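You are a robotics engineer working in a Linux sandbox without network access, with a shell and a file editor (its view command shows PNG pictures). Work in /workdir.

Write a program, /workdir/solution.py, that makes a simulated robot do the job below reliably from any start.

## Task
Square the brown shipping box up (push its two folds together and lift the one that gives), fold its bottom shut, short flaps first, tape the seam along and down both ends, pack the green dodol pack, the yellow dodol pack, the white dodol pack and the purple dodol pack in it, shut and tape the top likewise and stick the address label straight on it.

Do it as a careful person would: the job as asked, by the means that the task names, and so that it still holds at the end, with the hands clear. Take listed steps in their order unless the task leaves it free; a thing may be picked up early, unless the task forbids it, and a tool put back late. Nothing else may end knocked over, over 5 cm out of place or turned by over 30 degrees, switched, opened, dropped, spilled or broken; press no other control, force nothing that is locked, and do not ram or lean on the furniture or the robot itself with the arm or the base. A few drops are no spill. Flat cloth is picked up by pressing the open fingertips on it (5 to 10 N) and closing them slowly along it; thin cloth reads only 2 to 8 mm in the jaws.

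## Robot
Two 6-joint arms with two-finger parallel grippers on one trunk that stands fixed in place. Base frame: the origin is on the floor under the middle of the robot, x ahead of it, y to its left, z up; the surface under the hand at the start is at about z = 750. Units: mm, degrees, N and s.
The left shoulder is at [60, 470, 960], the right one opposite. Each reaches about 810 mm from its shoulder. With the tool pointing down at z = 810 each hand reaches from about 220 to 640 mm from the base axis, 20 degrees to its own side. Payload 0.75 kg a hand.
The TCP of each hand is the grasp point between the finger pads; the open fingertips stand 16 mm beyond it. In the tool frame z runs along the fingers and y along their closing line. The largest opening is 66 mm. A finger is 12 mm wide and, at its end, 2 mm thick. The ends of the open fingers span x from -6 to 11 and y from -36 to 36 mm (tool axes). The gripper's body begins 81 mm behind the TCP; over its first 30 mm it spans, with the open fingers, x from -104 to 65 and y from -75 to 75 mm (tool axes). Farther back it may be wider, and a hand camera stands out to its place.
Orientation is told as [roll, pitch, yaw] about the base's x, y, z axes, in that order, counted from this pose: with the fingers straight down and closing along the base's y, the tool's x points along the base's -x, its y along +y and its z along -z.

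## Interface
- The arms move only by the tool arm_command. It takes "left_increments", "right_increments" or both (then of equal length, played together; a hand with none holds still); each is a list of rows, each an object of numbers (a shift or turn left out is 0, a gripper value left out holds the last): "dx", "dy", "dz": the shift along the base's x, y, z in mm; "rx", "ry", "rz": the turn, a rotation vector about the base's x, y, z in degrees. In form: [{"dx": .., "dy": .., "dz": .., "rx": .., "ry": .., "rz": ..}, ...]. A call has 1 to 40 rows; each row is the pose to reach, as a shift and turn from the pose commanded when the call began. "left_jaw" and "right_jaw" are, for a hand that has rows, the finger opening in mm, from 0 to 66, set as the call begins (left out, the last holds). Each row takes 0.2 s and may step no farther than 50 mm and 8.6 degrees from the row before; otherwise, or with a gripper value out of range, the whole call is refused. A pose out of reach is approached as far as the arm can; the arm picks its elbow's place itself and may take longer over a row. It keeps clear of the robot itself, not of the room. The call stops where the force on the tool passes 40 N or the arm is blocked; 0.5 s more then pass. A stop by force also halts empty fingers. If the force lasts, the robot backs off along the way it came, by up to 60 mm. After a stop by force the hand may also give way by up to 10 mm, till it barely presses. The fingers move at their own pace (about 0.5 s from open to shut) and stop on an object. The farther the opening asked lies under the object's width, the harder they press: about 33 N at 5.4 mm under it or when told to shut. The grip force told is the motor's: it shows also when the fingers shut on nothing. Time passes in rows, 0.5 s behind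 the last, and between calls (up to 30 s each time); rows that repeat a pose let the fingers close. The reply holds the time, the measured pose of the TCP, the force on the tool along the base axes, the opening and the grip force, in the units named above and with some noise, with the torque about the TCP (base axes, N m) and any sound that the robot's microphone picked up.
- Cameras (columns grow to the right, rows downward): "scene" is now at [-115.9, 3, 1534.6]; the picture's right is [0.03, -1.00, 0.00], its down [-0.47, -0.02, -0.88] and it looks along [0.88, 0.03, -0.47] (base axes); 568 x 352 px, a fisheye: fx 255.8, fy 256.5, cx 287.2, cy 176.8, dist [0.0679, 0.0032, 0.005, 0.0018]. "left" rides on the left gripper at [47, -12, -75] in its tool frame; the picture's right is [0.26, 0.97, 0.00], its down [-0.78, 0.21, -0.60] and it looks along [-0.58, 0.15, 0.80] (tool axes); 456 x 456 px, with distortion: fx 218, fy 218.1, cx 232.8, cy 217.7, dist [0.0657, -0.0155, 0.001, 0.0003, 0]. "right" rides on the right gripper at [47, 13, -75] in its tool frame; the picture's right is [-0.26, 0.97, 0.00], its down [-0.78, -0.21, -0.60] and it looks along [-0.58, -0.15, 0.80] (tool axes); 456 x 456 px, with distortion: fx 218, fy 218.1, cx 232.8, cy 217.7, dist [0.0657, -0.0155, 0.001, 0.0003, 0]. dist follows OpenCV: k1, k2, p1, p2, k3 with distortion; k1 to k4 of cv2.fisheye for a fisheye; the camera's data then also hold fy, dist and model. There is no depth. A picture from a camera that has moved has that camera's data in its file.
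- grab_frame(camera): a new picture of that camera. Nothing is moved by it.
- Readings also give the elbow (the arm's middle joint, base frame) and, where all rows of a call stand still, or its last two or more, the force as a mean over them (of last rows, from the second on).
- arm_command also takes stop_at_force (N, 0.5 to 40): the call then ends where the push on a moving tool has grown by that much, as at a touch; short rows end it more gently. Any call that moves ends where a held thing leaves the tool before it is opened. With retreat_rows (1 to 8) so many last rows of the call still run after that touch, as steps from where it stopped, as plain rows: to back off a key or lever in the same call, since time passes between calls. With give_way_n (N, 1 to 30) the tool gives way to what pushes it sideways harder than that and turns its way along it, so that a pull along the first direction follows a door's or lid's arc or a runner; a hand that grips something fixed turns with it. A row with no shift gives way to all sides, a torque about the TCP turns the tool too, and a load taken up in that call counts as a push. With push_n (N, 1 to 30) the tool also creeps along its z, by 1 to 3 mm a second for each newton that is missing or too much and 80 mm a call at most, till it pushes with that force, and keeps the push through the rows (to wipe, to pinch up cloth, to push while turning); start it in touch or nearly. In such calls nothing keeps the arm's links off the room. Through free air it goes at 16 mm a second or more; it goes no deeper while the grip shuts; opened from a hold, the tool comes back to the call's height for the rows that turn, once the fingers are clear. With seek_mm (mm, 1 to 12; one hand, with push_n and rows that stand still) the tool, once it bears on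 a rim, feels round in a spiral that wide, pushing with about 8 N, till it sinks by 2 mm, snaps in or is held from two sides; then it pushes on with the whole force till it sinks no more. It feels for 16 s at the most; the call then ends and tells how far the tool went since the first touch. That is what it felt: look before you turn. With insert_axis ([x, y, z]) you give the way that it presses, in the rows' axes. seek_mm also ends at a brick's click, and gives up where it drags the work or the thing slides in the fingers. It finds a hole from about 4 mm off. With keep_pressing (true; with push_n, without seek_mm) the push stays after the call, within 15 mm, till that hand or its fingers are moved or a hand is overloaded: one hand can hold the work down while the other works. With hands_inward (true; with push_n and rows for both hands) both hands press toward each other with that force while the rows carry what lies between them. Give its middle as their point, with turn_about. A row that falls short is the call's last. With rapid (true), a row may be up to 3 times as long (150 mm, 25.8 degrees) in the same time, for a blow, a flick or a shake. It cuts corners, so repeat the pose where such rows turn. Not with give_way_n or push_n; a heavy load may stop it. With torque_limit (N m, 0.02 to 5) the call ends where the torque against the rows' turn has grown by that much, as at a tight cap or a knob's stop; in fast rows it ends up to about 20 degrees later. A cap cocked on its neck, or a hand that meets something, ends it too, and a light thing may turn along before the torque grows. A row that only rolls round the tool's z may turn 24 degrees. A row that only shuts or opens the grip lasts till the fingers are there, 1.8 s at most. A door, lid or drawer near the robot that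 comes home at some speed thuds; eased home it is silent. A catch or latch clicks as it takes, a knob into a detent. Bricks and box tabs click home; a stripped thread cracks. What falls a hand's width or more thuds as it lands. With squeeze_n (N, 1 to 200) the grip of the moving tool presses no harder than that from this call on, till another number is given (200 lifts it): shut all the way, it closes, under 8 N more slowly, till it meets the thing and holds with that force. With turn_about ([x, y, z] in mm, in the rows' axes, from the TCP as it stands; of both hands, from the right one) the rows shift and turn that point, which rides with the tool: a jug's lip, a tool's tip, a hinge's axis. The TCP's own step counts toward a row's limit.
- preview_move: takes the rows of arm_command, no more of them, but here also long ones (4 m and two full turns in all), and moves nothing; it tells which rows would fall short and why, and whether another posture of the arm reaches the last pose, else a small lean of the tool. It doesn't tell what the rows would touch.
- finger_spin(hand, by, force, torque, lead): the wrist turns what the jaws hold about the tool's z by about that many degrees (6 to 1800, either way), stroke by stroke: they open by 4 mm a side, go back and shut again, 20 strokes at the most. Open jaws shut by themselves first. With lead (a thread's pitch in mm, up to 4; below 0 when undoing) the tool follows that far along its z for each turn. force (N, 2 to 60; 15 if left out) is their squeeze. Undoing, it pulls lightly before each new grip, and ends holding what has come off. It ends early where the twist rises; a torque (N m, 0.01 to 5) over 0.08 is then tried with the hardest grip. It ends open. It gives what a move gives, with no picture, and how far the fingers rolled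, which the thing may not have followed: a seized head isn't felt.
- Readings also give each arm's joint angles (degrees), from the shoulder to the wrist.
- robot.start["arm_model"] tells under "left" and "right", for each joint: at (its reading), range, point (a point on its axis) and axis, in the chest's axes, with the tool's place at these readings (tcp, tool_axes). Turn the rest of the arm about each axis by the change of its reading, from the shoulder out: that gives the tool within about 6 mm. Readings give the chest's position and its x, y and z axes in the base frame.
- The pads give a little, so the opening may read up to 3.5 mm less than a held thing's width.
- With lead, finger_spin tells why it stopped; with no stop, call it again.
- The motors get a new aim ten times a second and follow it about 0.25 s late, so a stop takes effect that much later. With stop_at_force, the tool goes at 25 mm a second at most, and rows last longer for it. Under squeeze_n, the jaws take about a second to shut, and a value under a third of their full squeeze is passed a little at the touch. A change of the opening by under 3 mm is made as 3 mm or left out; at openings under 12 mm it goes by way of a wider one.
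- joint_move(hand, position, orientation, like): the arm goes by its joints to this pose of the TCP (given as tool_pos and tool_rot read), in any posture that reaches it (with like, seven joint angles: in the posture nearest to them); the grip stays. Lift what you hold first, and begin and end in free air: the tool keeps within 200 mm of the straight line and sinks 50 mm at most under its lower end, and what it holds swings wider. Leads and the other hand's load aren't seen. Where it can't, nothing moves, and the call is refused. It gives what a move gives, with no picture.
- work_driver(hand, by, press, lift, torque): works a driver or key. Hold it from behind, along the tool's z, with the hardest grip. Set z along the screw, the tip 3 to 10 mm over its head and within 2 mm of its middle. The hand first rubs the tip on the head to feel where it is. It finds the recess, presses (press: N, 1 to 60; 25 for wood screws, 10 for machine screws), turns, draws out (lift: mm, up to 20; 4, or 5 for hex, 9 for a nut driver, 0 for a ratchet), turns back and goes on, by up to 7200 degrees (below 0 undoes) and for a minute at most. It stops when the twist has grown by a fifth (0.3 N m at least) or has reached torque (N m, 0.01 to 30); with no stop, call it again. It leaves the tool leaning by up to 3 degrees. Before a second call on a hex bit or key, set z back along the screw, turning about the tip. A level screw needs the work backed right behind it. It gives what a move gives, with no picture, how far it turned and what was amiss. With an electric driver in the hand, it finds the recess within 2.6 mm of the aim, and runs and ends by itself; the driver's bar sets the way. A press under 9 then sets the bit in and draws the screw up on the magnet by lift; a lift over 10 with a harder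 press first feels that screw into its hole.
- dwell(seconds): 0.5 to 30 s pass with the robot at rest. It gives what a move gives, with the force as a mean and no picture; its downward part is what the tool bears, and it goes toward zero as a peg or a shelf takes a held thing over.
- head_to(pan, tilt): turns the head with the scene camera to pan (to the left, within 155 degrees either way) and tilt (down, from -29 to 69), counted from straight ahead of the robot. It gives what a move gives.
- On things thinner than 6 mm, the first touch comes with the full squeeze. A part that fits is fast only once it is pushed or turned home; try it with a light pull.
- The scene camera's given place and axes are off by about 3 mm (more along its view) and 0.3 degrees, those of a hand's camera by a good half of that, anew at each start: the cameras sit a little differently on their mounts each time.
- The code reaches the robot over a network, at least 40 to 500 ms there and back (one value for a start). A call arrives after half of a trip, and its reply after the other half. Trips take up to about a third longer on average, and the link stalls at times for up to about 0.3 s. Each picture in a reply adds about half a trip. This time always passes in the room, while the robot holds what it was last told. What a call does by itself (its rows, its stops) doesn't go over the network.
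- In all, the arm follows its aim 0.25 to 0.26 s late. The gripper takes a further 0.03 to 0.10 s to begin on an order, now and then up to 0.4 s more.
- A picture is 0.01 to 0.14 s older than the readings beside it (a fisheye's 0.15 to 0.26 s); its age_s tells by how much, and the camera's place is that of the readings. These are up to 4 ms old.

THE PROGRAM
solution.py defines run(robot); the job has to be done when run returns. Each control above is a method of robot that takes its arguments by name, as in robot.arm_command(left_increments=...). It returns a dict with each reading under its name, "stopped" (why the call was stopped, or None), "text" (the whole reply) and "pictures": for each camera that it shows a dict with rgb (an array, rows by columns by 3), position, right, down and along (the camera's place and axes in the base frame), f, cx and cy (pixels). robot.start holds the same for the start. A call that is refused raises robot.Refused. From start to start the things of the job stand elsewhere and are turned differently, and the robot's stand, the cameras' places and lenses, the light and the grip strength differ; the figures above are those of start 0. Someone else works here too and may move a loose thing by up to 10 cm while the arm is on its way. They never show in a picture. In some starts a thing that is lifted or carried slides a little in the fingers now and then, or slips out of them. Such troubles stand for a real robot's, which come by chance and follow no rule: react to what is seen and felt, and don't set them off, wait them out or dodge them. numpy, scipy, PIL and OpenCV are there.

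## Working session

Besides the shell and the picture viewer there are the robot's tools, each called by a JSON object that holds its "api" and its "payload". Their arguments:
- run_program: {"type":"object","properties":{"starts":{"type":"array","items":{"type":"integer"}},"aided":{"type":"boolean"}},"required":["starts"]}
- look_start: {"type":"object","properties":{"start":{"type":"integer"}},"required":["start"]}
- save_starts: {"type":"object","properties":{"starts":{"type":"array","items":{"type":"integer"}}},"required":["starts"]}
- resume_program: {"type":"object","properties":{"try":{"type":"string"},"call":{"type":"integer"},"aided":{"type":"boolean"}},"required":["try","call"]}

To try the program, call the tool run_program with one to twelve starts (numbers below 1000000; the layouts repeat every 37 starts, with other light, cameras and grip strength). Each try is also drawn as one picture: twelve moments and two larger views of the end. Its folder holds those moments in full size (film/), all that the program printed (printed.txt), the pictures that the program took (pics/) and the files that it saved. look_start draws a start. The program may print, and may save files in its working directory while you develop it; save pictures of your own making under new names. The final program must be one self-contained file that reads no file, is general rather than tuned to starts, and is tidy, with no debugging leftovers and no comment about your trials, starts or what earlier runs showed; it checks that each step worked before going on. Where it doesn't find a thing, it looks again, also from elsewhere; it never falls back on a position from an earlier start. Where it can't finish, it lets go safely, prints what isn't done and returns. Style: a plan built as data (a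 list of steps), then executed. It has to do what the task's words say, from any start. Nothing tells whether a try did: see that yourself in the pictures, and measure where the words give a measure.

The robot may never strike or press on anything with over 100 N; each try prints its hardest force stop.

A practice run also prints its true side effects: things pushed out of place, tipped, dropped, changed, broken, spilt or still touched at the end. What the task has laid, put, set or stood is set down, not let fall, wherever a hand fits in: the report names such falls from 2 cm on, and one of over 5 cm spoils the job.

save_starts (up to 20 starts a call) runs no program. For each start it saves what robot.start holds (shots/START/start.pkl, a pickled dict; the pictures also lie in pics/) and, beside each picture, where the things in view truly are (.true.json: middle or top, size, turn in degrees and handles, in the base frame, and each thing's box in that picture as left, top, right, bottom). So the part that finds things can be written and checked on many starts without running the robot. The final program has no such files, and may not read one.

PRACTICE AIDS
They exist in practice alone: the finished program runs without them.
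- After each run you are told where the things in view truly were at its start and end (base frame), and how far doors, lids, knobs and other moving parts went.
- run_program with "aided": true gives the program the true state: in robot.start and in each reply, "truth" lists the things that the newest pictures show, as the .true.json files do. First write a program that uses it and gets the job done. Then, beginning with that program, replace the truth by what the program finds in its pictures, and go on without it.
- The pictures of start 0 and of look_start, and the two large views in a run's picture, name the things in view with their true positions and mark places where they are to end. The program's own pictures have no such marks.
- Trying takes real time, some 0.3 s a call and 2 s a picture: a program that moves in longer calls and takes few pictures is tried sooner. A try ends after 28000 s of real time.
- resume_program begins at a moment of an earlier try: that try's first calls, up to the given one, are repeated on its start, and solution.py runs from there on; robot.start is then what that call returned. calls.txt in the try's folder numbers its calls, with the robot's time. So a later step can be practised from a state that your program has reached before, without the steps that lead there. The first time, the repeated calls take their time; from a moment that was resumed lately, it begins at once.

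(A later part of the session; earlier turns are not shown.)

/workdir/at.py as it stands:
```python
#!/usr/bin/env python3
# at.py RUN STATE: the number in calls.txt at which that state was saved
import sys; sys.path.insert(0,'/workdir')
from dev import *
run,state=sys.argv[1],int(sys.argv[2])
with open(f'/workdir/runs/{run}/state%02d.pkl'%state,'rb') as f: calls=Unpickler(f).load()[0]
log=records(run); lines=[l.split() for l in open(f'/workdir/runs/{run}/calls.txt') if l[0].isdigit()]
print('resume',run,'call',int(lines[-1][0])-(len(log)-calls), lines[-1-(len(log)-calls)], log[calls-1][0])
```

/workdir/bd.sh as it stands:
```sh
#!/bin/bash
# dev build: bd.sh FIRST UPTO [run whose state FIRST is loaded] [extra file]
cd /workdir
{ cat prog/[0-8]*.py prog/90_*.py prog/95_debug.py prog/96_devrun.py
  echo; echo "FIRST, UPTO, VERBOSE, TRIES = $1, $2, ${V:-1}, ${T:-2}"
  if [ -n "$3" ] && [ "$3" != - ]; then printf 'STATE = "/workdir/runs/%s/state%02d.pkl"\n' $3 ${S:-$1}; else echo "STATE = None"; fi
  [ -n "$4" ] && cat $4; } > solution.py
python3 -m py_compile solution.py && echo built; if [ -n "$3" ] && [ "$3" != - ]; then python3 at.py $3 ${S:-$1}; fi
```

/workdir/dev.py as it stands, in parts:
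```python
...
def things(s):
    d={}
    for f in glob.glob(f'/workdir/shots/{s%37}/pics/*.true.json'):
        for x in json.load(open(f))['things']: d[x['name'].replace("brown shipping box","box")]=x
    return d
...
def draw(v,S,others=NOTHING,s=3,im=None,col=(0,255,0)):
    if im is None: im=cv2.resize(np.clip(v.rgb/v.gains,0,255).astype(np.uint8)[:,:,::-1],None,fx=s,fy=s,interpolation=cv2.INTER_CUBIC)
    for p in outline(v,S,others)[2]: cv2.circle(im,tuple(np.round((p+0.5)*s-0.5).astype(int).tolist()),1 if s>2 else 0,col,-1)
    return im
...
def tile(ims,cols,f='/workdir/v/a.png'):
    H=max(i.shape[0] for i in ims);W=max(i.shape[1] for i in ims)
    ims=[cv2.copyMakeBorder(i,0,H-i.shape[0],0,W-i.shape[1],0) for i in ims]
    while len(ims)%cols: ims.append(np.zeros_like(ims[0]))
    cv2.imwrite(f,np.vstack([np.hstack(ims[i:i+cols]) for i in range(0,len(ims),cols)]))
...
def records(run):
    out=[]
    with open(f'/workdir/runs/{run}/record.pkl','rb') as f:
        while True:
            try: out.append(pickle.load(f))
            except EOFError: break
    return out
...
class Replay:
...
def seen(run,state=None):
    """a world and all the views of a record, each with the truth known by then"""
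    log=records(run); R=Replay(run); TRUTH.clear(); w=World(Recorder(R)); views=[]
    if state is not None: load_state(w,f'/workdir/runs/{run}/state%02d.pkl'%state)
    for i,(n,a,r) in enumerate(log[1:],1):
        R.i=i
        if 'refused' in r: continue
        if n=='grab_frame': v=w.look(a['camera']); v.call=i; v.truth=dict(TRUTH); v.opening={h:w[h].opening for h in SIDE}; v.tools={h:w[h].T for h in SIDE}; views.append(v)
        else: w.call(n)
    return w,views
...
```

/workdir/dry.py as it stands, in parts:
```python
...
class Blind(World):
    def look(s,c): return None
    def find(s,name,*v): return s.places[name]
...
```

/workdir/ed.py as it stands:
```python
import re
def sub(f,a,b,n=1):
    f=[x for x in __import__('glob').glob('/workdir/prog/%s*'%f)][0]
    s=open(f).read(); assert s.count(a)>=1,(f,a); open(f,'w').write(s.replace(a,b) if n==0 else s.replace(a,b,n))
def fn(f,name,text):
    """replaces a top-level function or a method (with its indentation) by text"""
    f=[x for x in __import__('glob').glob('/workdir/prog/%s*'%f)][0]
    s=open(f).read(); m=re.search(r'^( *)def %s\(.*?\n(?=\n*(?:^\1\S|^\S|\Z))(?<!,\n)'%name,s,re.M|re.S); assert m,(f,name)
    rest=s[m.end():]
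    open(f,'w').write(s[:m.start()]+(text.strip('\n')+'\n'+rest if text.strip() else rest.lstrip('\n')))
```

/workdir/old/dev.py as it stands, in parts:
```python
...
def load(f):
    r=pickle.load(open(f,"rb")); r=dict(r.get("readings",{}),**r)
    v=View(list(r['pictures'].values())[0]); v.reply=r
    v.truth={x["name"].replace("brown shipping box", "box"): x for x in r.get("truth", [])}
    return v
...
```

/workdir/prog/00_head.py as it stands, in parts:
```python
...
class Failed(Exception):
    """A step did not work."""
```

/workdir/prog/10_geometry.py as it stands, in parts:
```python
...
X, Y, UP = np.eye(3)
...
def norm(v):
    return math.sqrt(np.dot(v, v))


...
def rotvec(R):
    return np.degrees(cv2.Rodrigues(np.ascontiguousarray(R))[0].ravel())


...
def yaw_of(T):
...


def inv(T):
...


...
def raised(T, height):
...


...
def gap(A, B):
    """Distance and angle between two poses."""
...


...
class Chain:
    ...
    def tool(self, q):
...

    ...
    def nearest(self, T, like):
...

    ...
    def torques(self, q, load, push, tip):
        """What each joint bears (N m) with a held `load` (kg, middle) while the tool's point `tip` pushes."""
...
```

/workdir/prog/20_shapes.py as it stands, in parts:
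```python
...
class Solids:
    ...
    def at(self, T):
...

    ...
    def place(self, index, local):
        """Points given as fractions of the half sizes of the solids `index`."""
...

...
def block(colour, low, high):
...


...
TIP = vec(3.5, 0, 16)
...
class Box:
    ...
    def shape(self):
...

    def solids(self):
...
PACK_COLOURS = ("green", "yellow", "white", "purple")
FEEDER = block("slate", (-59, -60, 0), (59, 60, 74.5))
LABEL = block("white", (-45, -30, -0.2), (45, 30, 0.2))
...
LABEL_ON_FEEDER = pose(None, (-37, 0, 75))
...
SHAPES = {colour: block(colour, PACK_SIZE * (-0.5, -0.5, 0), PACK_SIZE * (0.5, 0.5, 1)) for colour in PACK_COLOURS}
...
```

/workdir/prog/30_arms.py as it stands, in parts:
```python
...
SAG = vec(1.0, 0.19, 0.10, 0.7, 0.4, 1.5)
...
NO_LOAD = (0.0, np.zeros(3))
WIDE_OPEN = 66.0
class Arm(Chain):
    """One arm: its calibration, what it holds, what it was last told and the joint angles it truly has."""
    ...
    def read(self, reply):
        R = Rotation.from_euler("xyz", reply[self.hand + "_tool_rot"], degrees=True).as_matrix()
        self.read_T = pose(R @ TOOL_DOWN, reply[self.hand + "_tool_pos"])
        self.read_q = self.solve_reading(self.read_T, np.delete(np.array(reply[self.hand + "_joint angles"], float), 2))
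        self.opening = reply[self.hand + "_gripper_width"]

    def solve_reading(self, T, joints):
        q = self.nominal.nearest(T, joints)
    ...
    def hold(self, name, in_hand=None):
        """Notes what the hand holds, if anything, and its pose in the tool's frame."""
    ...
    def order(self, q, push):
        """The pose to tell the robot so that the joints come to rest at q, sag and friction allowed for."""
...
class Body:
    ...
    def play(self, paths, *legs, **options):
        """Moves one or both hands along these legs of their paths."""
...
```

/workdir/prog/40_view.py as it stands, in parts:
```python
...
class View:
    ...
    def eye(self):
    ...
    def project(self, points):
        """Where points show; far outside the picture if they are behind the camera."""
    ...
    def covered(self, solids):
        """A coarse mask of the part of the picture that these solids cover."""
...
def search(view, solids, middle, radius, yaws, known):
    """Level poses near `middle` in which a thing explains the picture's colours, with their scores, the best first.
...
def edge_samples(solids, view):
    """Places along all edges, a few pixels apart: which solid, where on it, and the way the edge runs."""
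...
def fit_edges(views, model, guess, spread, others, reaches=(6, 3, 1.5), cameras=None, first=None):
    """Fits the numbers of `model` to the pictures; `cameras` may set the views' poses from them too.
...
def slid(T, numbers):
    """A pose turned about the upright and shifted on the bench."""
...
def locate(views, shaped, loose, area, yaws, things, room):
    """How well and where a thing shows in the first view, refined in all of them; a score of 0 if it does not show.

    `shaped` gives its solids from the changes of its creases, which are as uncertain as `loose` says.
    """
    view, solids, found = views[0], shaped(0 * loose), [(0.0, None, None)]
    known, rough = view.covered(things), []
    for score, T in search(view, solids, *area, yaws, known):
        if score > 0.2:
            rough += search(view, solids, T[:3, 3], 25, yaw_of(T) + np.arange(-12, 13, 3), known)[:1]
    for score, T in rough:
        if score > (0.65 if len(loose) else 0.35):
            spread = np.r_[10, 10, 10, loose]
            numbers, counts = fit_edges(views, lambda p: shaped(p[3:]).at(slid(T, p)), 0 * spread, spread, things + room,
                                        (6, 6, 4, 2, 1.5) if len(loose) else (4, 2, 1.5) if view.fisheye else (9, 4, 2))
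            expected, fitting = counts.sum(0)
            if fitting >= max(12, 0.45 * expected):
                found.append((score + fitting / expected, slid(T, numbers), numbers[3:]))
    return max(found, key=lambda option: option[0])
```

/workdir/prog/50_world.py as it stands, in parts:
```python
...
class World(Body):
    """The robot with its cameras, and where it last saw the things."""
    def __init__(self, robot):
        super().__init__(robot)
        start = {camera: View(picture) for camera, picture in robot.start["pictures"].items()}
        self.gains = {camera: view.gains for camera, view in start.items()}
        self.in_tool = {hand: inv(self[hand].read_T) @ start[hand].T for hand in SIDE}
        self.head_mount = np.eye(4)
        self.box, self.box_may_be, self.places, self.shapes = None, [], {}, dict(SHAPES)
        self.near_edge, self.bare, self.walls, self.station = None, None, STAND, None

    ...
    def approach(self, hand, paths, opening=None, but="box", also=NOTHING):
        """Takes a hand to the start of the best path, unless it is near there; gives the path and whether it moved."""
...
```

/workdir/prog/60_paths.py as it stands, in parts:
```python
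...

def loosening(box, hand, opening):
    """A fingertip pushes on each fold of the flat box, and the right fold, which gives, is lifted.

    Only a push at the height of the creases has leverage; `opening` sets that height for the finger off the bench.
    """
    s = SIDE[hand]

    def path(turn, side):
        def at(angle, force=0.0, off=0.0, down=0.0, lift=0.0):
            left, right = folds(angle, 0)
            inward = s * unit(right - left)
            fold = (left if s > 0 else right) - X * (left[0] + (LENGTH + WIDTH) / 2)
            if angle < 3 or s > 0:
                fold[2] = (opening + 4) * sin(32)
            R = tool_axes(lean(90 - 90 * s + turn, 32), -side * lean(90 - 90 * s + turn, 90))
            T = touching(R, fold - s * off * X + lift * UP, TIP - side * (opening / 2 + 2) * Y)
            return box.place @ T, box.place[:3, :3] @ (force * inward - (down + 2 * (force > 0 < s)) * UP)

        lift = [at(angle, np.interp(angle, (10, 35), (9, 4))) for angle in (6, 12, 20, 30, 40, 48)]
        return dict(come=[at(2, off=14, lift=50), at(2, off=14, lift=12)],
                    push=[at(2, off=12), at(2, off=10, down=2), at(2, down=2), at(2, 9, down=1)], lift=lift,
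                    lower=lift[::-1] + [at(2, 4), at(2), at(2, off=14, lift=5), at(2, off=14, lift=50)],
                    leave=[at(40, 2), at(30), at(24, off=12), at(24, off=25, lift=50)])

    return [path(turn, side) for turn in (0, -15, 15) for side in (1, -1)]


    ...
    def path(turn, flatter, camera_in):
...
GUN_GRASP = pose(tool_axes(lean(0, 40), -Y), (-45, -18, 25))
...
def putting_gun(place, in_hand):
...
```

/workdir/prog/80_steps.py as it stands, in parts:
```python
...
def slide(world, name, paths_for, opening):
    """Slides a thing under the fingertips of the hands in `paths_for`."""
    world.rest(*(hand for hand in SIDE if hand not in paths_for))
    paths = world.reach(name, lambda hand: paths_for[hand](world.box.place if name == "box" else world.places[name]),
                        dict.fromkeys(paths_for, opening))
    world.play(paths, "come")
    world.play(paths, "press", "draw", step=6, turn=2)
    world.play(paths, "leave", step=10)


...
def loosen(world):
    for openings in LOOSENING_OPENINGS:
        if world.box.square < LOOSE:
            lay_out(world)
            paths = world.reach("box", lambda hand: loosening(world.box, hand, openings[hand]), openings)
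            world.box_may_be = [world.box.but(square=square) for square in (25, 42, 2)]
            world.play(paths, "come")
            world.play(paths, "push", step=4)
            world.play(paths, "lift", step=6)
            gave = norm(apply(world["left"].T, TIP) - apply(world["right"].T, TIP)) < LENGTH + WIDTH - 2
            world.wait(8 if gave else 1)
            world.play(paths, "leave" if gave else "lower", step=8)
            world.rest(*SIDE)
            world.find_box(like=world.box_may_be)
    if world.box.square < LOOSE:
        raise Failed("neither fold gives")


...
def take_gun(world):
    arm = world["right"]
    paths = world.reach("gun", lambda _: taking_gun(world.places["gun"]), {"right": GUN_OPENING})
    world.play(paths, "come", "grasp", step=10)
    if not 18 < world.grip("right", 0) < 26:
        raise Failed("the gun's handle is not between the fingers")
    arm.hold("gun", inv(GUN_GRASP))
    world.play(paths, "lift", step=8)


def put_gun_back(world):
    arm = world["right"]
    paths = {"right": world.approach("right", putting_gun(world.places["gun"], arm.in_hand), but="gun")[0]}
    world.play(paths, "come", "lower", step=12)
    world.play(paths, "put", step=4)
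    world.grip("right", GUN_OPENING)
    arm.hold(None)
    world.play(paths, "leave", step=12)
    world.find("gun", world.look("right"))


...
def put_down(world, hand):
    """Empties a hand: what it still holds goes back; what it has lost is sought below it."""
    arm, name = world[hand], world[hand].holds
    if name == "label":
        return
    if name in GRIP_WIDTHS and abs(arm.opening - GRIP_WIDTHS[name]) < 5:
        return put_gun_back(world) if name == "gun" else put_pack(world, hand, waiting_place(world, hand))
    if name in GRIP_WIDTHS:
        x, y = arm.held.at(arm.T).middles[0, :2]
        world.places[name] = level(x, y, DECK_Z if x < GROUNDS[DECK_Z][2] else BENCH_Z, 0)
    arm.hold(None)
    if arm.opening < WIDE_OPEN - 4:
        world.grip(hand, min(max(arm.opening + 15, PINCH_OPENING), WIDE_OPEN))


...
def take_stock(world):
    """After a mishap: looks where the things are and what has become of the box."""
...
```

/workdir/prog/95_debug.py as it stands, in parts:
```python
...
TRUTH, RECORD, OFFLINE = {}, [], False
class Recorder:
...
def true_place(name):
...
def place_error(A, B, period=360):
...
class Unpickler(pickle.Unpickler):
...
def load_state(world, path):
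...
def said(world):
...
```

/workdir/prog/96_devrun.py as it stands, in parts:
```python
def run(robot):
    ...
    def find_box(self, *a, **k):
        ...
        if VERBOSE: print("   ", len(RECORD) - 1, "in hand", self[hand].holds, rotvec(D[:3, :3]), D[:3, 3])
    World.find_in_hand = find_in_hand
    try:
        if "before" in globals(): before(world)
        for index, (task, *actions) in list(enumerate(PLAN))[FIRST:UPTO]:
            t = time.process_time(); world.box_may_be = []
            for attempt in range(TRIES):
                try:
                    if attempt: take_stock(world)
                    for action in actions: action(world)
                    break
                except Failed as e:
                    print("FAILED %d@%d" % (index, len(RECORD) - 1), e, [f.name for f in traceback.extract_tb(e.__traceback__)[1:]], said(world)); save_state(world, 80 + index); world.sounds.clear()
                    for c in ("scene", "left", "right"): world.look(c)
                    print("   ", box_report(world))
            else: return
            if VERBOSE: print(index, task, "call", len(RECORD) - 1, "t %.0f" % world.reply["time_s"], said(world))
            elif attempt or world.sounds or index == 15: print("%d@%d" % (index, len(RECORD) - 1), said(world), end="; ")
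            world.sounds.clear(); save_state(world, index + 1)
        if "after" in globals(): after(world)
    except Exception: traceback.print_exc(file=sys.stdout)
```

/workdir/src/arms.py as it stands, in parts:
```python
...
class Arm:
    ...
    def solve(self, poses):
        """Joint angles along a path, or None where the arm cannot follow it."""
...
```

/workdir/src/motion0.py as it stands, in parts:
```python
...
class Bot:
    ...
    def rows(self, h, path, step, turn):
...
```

View /workdir/v/a.png

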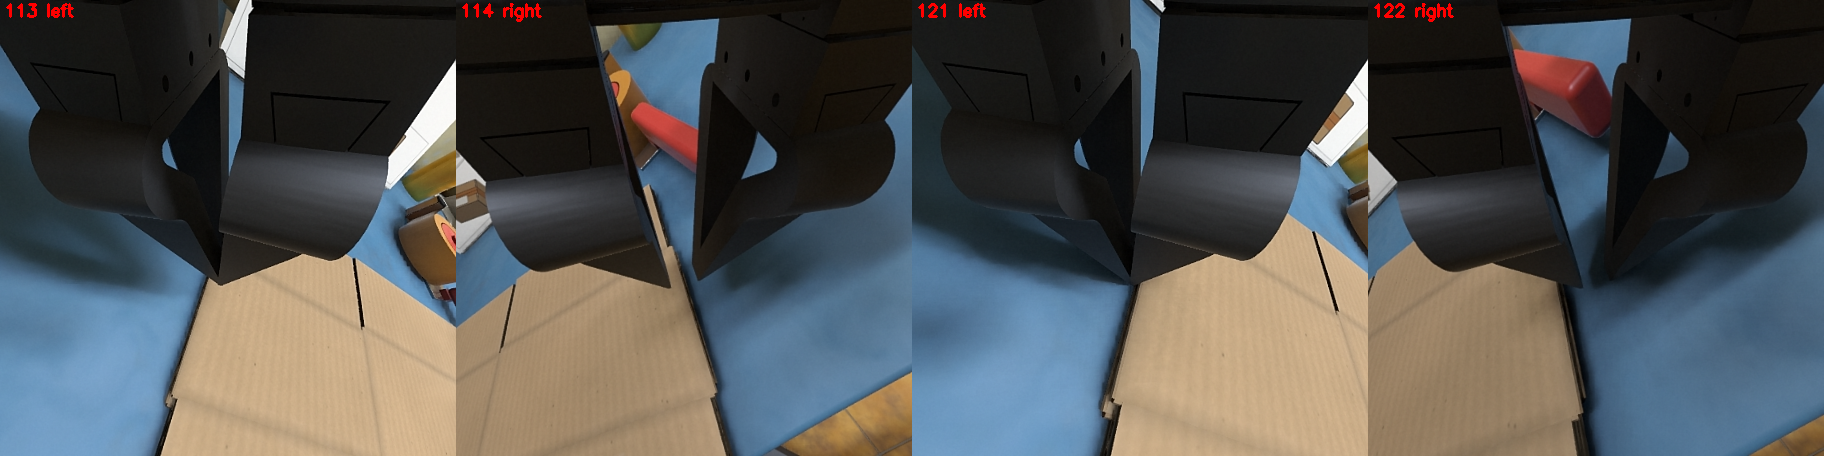

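```bash
cd /workdir; cat >> dev.py <<'E'
def replay(run,state):
    """a world that replays a record from a saved state on"""
    with open(f'/workdir/runs/{run}/state%02d.pkl'%state,'rb') as f: calls=Unpickler(f).load()[0]
    R=Replay(run); w=World(Recorder(R)); load_state(w,f'/workdir/runs/{run}/state%02d.pkl'%state); R.i=calls
    w.reply=[x[2] for x in R.log[:calls] if 'left_tool_pos' in x[2]][-1]; w.R=R
    return w
def jac(c,q):
    T=c.tool(q); J=[]
    for e in np.eye(6):
        U=c.tool(q+0.01*e); J.append(np.r_[(U[:3,3]-T[:3,3])/1000,np.radians(rotvec(U[:3,:3]@T[:3,:3].T))]/np.radians(0.01))
    return np.array(J).T
E
cat > v/dbg.py <<'E'
import sys; sys.path.insert(0,'/workdir')
from dev import *
import dev
w=replay('082_start1',3); rows=[]; order=Arm.order
def spy(s,q,push):
    T=order(s,q,push)
    if s.hand=='right': rows.append((w.R.i,q,push,s.nominal.nearest(T,q),s.heading.copy()))
    return T
Arm.order=spy
try: loosen(w)
except Failed as e: print(w.R.i,e)
A=w['right']; log=w.R.log
print('bias',A.bias)
qs=np.delete(log[117][2]['right_joint angles'],2); J=jac(A.nominal,qs)
for i,q,push,told,h in rows:
    if i==117:
        tau=(told-qs)/SAG+A.torques(qs,NO_LOAD,np.zeros(3),TIP)
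        print(A.tool(q)[:3,3],push,'told-q',told-qs,'h',h,'F',np.linalg.solve(J.T,tau)[:3])
print(A.tool(qs+A.offsets)[:3,3])
E
python3 v/dbg.py
```

```text
120 a move was stopped: stopped in row 9 (right hand): the force on the tool passed its limit at 46 N (the readings are from after the stop); the commanded pose is now the measured one
bias [[-0.1  0.1  0.4  0.2  0.1  0.2]
 [-0.1 -0.  -0.1  0.  -0.2 -0.3]]
[ 368.5 -374.2  777.1] [0. 0. 0.] told-q [-0.4 -1.6 -0.  -2.3  0.9  2. ] h [ 1.   1.   0.7  1.  -1.  -1. ] F [  4.6 -10.5  34.5]
[ 368.6 -373.7  774.1] [0. 0. 0.] told-q [-0.3 -1.  -0.1 -1.5  0.6  1.2] h [ 1.   1.   0.6  1.  -1.  -1. ] F [ 7.1 -7.3 15. ]
[ 368.7 -373.2  771.1] [0. 0. 0.] told-q [-0.2 -0.4 -0.2 -0.8  0.4  0.3] h [ 1.   1.   0.5  1.  -1.  -1. ] F [ 9.9 -4.2 -4.6]
[ 368.8 -372.7  768.1] [0. 0. 0.] told-q [-0.1  0.2 -0.3 -0.   0.1 -0.5] h [ 1.   1.   0.3  1.  -1.  -1. ] F [ 13.   -1.  -24.3]
[ 369.2 -370.7  768.1] [ 0.  0. -2.] told-q [ 0.3  0.3 -0.3  0.1 -0.1 -0.3] h [ 1.   1.   0.1  1.  -1.  -0.5] F [ 16.5   1.5 -27.4]
[ 369.8 -367.5  768.1] [ 0.  0. -2.] told-q [ 1.   0.4 -0.5  0.5 -0.3  0.1] h [ 1.   1.  -0.2  1.  -1.   0.2] F [ 22.8   5.6 -30.4]
[ 370.5 -364.2  768.1] [ 0.  0. -2.] told-q [ 1.6  0.4 -0.7  0.8 -0.5  0.4] h [ 1.   1.  -0.6  1.  -1.   1. ] F [ 29.5   9.7 -33.3]
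[ 371.1 -360.9  768.1] [ 0.  0. -2.] told-q [ 2.2  0.5 -0.9  1.1 -0.7  0.7] h [ 1.  1. -1.  1. -1.  1.] F [ 36.7  13.7 -36.5]
[ 371.1 -360.9  768.1] [ 0.4  2.2 -1.8] told-q [ 2.9  0.5 -1.   1.2 -0.6  0.7] h [ 1.  1. -1.  1. -1.  1.] F [ 38.4  15.9 -36.4]
[ 371.1 -360.9  768.1] [ 0.9  4.4 -1.6] told-q [ 3.5  0.4 -1.   1.4 -0.4  0.8] h [ 1.  1. -1.  1. -1.  1.] F [ 40.1  18.1 -36.4]
[ 371.1 -360.9  768.1] [ 1.3  6.6 -1.3] told-q [ 4.2  0.4 -1.1  1.5 -0.3  0.8] h [ 1.  1. -1.  1. -1.  1.] F [ 41.8  20.3 -36.3]
[ 371.1 -360.9  768.1] [ 1.8  8.8 -1.1] told-q [ 4.8  0.4 -1.1  1.6 -0.2  0.8] h [ 1.  1. -1.  1. -1.  1.] F [ 43.5  22.6 -36.3]
[ 368.2 -372.1  768.7]
```

```bash
cd /workdir; cat > v/dbg.py <<'E'
import sys; sys.path.insert(0,'/workdir')
from dev import *
ims=[]
for run,st,call in (('082_start0',14,442),('080_start20',14,236),('082_start3',14,None),('082_start2',14,None)):
    w=replay(run,st); log=w.R.log; i0=w.R.i
    calls=[i for i in range(i0,len(log)) if log[i][0]=='grab_frame']
    c=[i for i in calls if log[i][1]['camera']=='left'][0]
    for i in (calls[0],c):
        w.R.i=i; r=[x[2] for x in log[:i] if 'left_tool_pos' in x[2]][-1]
        for a in w.arms.values(): a.read(r)
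        v=w.look(log[i][1]['camera']); before=w.places['feeder']; w.find('feeder',v)
        print(run,i,place_error(before,true_place('feeder')),'->',place_error(w.places['feeder'],true_place('feeder')))
    S=w.shapes['feeder']; im=draw(v,S.at(w.places['feeder']),w.room,s=1); im=draw(v,S.at(true_place('feeder')),w.room,s=1,im=im,col=(0,0,255)); ims.append(im[::-1,::-1])
tile(ims,4)
E
python3 v/dbg.py
```

```text
082_start0 436 -2.9 3.8 0.8 -> -2.2 3.9 0.4
082_start0 442 -2.2 3.9 0.4 -> 13.2 1.0 -0.3
080_start20 232 3.5 2.9 0.2 -> 3.3 2.8 0.0
080_start20 236 3.3 2.8 0.0 -> 12.0 1.7 -0.8
082_start3 429 -0.6 2.3 0.6 -> 0.5 1.8 0.6
082_start3 433 0.5 1.8 0.6 -> 10.1 2.8 -0.0
082_start2 456 -1.8 1.5 0.5 -> -1.5 1.4 0.2
082_start2 471 -1.5 1.4 0.2 -> -3.3 0.9 -0.0
```

View /workdir/v/a.png

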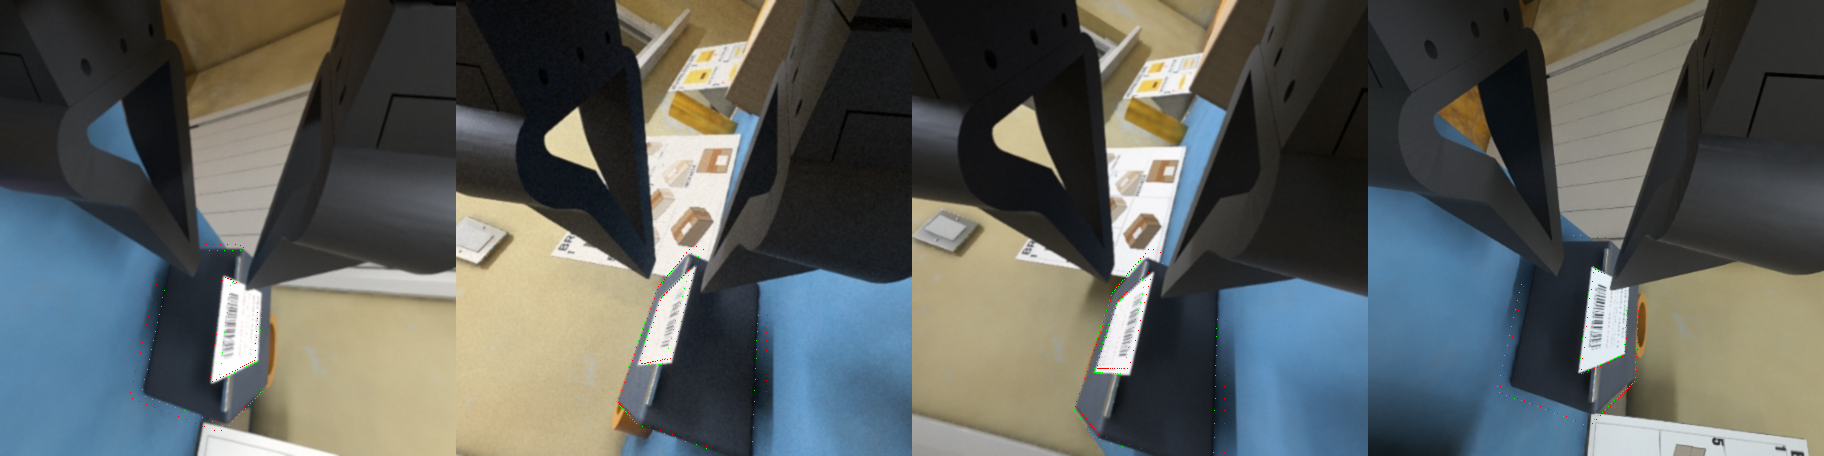

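```bash
cd /workdir; cat > v/dbg.py <<'E'
import sys; sys.path.insert(0,'/workdir')
from dev import *
t=things(20); print({k:t[k] for k in t if 'label' in k})
ims=[]
for run,st,c in (('082_start0',14,442),('082_start3',14,433),('082_start2',14,471)):
    w=replay(run,st); log=w.R.log
    w.R.i=c; r=[x[2] for x in log[:c] if 'left_tool_pos' in x[2]][-1]
    for a in w.arms.values(): a.read(r)
    v=w.look('left'); T=w.places['feeder']
    im=cv2.resize(np.clip((v.rgb/v.gains/255)**0.55*255,0,255).astype(np.uint8)[:,:,::-1],None,fx=2.5,fy=2.5,interpolation=cv2.INTER_CUBIC)
    for S,col in ((FEEDER,(0,255,0)),(LABEL.at(LABEL_ON_FEEDER),(0,0,255))):
        S=S.at(T); i,l,_=edge_samples(S,v)
        for p in v.project(S.place(i,l)): cv2.circle(im,tuple(np.round((p+.5)*2.5).astype(int).tolist()),1,col,-1)
    ims.append(im[::-1,::-1][550:,250:850])
tile(ims,3)
E
python3 v/dbg.py
```

```text
{'address label': {'name': 'address label', 'centre': [576.0, 194.0, 825.0], 'size': [60.0, 90.0, 0.0], 'yaw': -87.0, 'tilt': 0, 'foot_top_z': [824.0, 826.0], 'box': [90, 127, 139, 155]}, 'label feeder': {'name': 'label feeder', 'centre': [614.0, 195.0, 787.0], 'size': [120.0, 118.0, 75.0], 'yaw': -87.0, 'tilt': 0, 'foot_top_z': [750.0, 825.0], 'box': [71, 135, 174, 223]}}
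```

View /workdir/v/a.png

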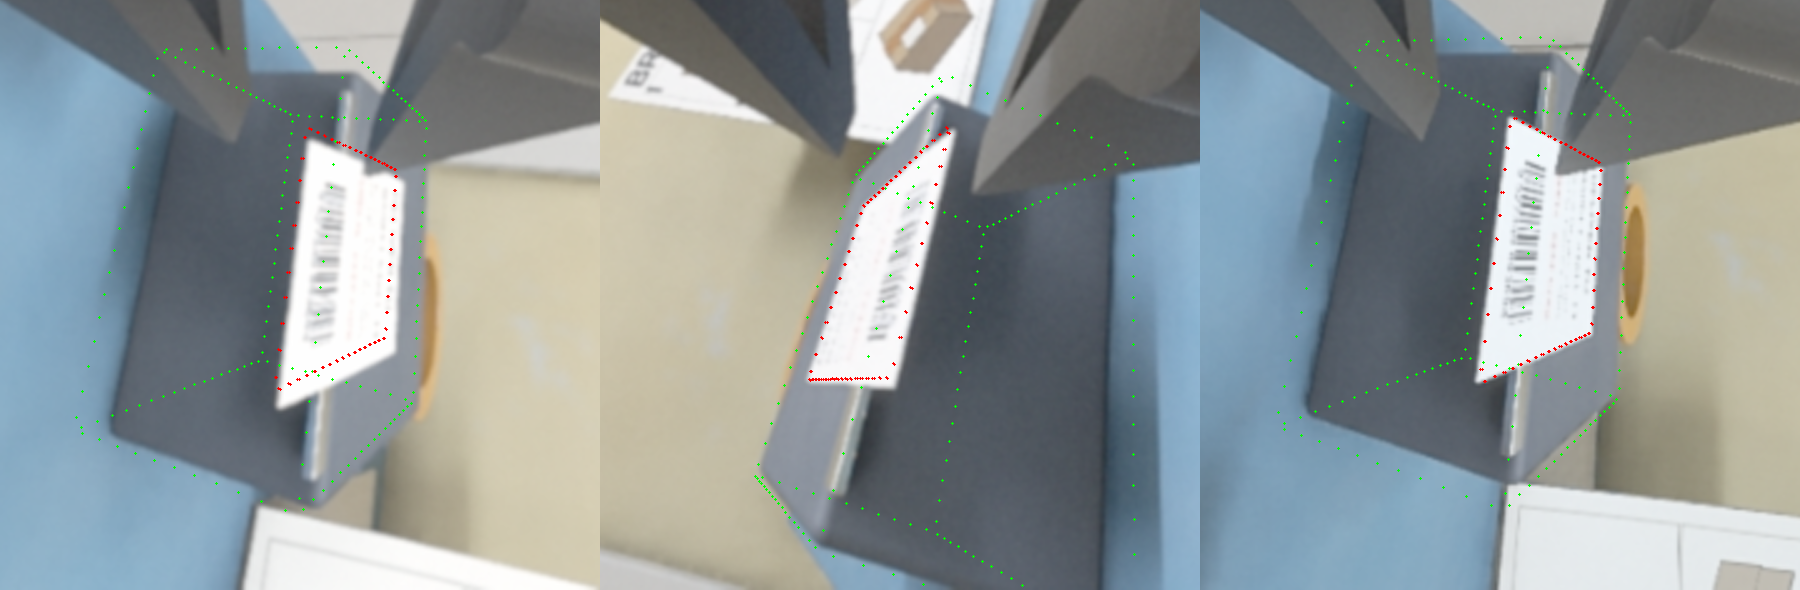

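```bash
cd /workdir; cat > v/dbg.py <<'E'
import sys; sys.path.insert(0,'/workdir')
from dev import *
for run,st,c in (('082_start0',14,442),('082_start3',14,433),('082_start2',14,471),('080_start20',14,236)):
    w=replay(run,st); log=w.R.log; vs=[]
    for i in (w.R.i,c):
        w.R.i=i; r=[x[2] for x in log[:i] if 'left_tool_pos' in x[2]][-1]
        for a in w.arms.values(): a.read(r)
        vs.append(w.look(log[i][1]['camera']))
    T=w.places['feeder']
    def model(p): return (block('slate',(-51+p[3],-60-p[4],0),(59+p[5],60+p[4],74.5+p[6]))+block('steel',(-59,-50,71),(-51,50,74.4))+LABEL.at(raised(LABEL_ON_FEEDER,p[7]))).at(slid(T,p))
    n,k=fit_edges(vs,model,np.zeros(8),(5,5,3,8,4,4,1,1),w.room,(14,9,6,4,2,1.5))
    print(run,n,k.ravel(),place_error(slid(T,n),true_place('feeder')))
E
python3 v/dbg.py
```

```text
082_start0 [-2.1 -4.3 -0.4  9.7  0.7  1.8 -0.   2.6] [113  81  58  44] -5.0 -0.5 0.5
082_start3 [-4.   0.4 -0.9  6.7 -0.7  4.8 -1.2  0.2] [106  93  78  73] -4.5 2.7 -0.3
082_start2 [-1.8 -0.5 -0.5  4.9 -0.7  1.5 -1.1  0.2] [115  97  61  58] -3.7 1.0 -0.0
080_start20 [-7.6 -1.5 -0.9  8.1 -0.4  4.7 -0.2  0.7] [105  91  65  51] -4.1 1.4 -0.7
```

```bash
cd /workdir; python3 - <<'E'
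from ed import *
sub('20','''FEEDER = block("slate", (-59, -60, 0), (59, 60, 74.5))''','''FEEDER = block("slate", (-45, -60, 0), (60, 60, 73.7)) + block("steel", (-58, -50, 70), (-45, 50, 74.4))''')
open('dev.py','a').write('''
def view_at(w,i):
    log=w.R.log; w.R.i=i; r=[x[2] for x in log[:i] if 'left_tool_pos' in x[2]][-1]
    for a in w.arms.values(): a.read(r)
    return w.look(log[i][1]['camera'])
''')
E
cat > v/dbg.py <<'E'
import sys; sys.path.insert(0,'/workdir')
from dev import *
w=replay('082_start3',14); vs=[view_at(w,439),view_at(w,438)]
B=w.box; S=B.shape()
print([round(s,2) for s,_ in search(vs[0],S,B.place[:3,3],130,np.arange(-45,46,9)+yaw_of(B.place),vs[0].covered(w.things('box')))])
n,k=fit_edges(vs,lambda p:S.at(slid(B.place,p)),np.zeros(3),(10,10,10),w.things('box')+w.room,(6,6,4,2,1.5)); print(n,k)
tile([draw(v,B.solids(),w.room,s=1) for v in vs],2)
E
python3 v/dbg.py
```

```text
[np.float32(0.62)]
[-1.7  1.4 -0. ] [[101  57]
 [ 36  27]]
```

View /workdir/v/a.png

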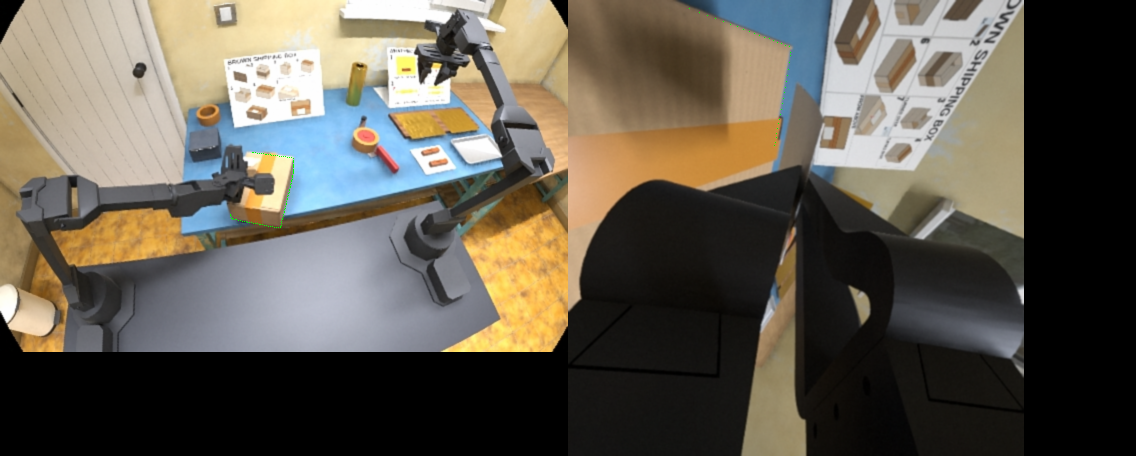

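```bash
cd /workdir; python3 - <<'E'
from ed import *
sub('40','''        if score > (0.65 if len(loose) else 0.35):
''','''        if score > (0.65 if len(loose) else 0.35) * (0.5 if norm(T[:3, 3] - area[0]) < 20 else 1):
''')
fn('50','reach','''
    def place_of(self, name):
        return self.box.place if name == "box" else self.places[name]

    def reach(self, name, paths_for, openings):
        """Approaches a thing with one or both hands and looks again from there, till it stays where it was."""
        stayed = False
        for looks in range(5):
            found = {hand: self.approach(hand, paths_for(hand), opening, name) for hand, opening in openings.items()}
            if stayed or looks and not any(far for _, far in found.values()):
                return {hand: path for hand, (path, _) in found.items()}
            before, views = self.place_of(name), [self.look(hand) for hand in openings]
            if name == "box":
                self.find_box(self.look("scene"), *views)
            else:
                self.find(name, *views, *[self.look("scene") for _ in range(name == "feeder")])
            stayed = looks and np.less(gap(before, self.place_of(name)), (8, 4)).all()
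        raise Failed(f"cannot keep track of the {name}")
''')
sub('50','''                self.find(name, *views, *[self.look("scene") for _ in range(name == "feeder")])
''','''                self.find(name, *views, *([self.look("scene")] if name == "feeder" else []))
''')
sub('80','''paths_for[hand](world.box.place if name == "box" else world.places[name]),
                        dict.fromkeys(paths_for, opening))''','''paths_for[hand](world.place_of(name)), dict.fromkeys(paths_for, opening))''')
sub('30','''        self.opening = reply[self.hand + "_gripper_width"]
''','''        self.opening = reply[self.hand + "_gripper_width"]
        self.pinches = self.opening > 0.5 and reply[self.hand + "_finger_force"] > 4
''')
sub('80','''    if arm.opening < WIDE_OPEN - 4:
''','''    if arm.pinches:
''')
sub('80','''    arm.hold("gun", inv(GUN_GRASP))
''','''    arm.hold("gun", inv(GUN_GRASP))
    world.homes.setdefault("gun", world.places["gun"])
''')
sub('80','''    arm = world["right"]
    paths = {"right": world.approach("right", putting_gun(''','''    arm = world["right"]
    world.places["gun"] = world.homes["gun"]
    paths = {"right": world.approach("right", putting_gun(''')
sub('80','''    arm.hold(None)
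    world.play(paths, "leave", step=12)
    world.find("gun"''','''    arm.hold(None)
    del world.homes["gun"]
    world.play(paths, "leave", step=12)
    world.find("gun"''')
sub('50','''self.box, self.box_may_be, self.places, self.shapes = None, [], {}, dict(SHAPES)
''','''self.box, self.box_may_be, self.places, self.homes, self.shapes = None, [], {}, {}, dict(SHAPES)
        self.attempt = 0
''')
sub('90','''        try:
            if attempt:
''','''        try:
            world.attempt = attempt
            if attempt:
''')
sub('96','''                    if attempt: take_stock(world)
''','''                    world.attempt = attempt
                    if attempt: take_stock(world)
''')
sub('96','''(index, len(RECORD) - 1), e, [f.name for f in traceback.extract_tb(e.__traceback__)[1:]], said(world))''','''(index, len(RECORD) - 1), re.sub(r"stopped in |the force on the tool passed its limit |[(;] ?the (readings|commanded).*", "", str(e)), *["%s" % f.name for f in traceback.extract_tb(e.__traceback__)[1:3]], said(world))''')
sub('60','''def loosening(box, hand, opening):''','''def loosening(box, hand, opening, higher=0.0):''')
sub('60','''fold - s * off * X + lift * UP, TIP''','''fold - s * off * X + (lift + higher) * UP, TIP''')
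sub('60','''        return dict(come=[at(2, off=14, lift=50), at(2, off=14, lift=12)],
                    push=[at(2, off=12), at(2, off=10, down=2), at(2, down=2), at(2, 9, down=1)], lift=lift,
''','''        return dict(come=[at(2, off=14, lift=50), at(2, off=14, lift=12)],
                    push=[at(2, off=12, lift=3), at(2, off=3, lift=3), at(2, off=1.5, down=1), at(2, 9, down=1)], lift=lift,
''')
sub('80','''            paths = world.reach("box", lambda hand: loosening(world.box, hand, openings[hand]), openings)
''','''            paths = world.reach("box", lambda hand: loosening(world.box, hand, openings[hand], world.attempt), openings)
''')
E
cat > v/dbg.py <<'E'
import sys; sys.path.insert(0,'/workdir')
from dev import *
for run,st,c in (('082_start0',14,442),('082_start3',14,433),('082_start2',14,471),('080_start20',14,236)):
    w=replay(run,st); w.shapes=dict(SHAPES); i0=w.R.i; vs=[view_at(w,i0),view_at(w,c)]; out=[]
    for V in ([vs[0]],[vs[1]],vs[::-1]):
        w.find('feeder',*V); out.append(place_error(w.places['feeder'],true_place('feeder')))
    print(run,out)
E
python3 v/dbg.py; python3 - <<'E'
import sys; sys.path.insert(0,'/workdir')
from dev import *
for s in (0,2,3):
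    log=records('082_start%d'%s); print(s,[ (i,g['seconds']) for i,(n,g,r) in enumerate(log) if n=='dwell'])
E
V=0 T=3 ./bd.sh 0 16
```

```text
082_start0 ['-4.1 3.1 0.3', '1.1 -1.5 -0.6', '0.1 -1.3 -1.4']
082_start3 ['-2.8 1.8 0.2', '-4.0 2.6 -0.3', '-3.8 2.6 -0.4']
082_start2 ['-2.9 1.7 -0.1', '-3.1 1.2 0.3', '-3.1 1.2 0.3']
080_start20 ['-1.6 2.7 -0.6', '-2.0 1.2 -0.7', '-1.9 1.2 -0.7']
0 [(119, np.float64(8.0)), (134, np.float64(30.0)), (164, np.float64(25.0)), (190, np.float64(15.0)), (296, np.float64(8.0)), (386, np.float64(15.0))]
2 [(121, np.float64(8.0)), (136, np.float64(30.0)), (165, np.float64(25.0)), (191, np.float64(15.0)), (286, np.float64(8.0)), (375, np.float64(15.0)), (407, np.float64(15.0))]
3 [(121, np.float64(8.0)), (136, np.float64(30.0)), (165, np.float64(25.0)), (191, np.float64(15.0)), (283, np.float64(8.0)), (376, np.float64(15.0))]
built
```

```bash
cd /workdir; python3 - <<'E'
from ed import *
sub('50','''*views, *([self.look("scene")] if name == "feeder" else []))''','''*views)''')
E
V=0 T=3 ./bd.sh 0 16
```

```text
built
```

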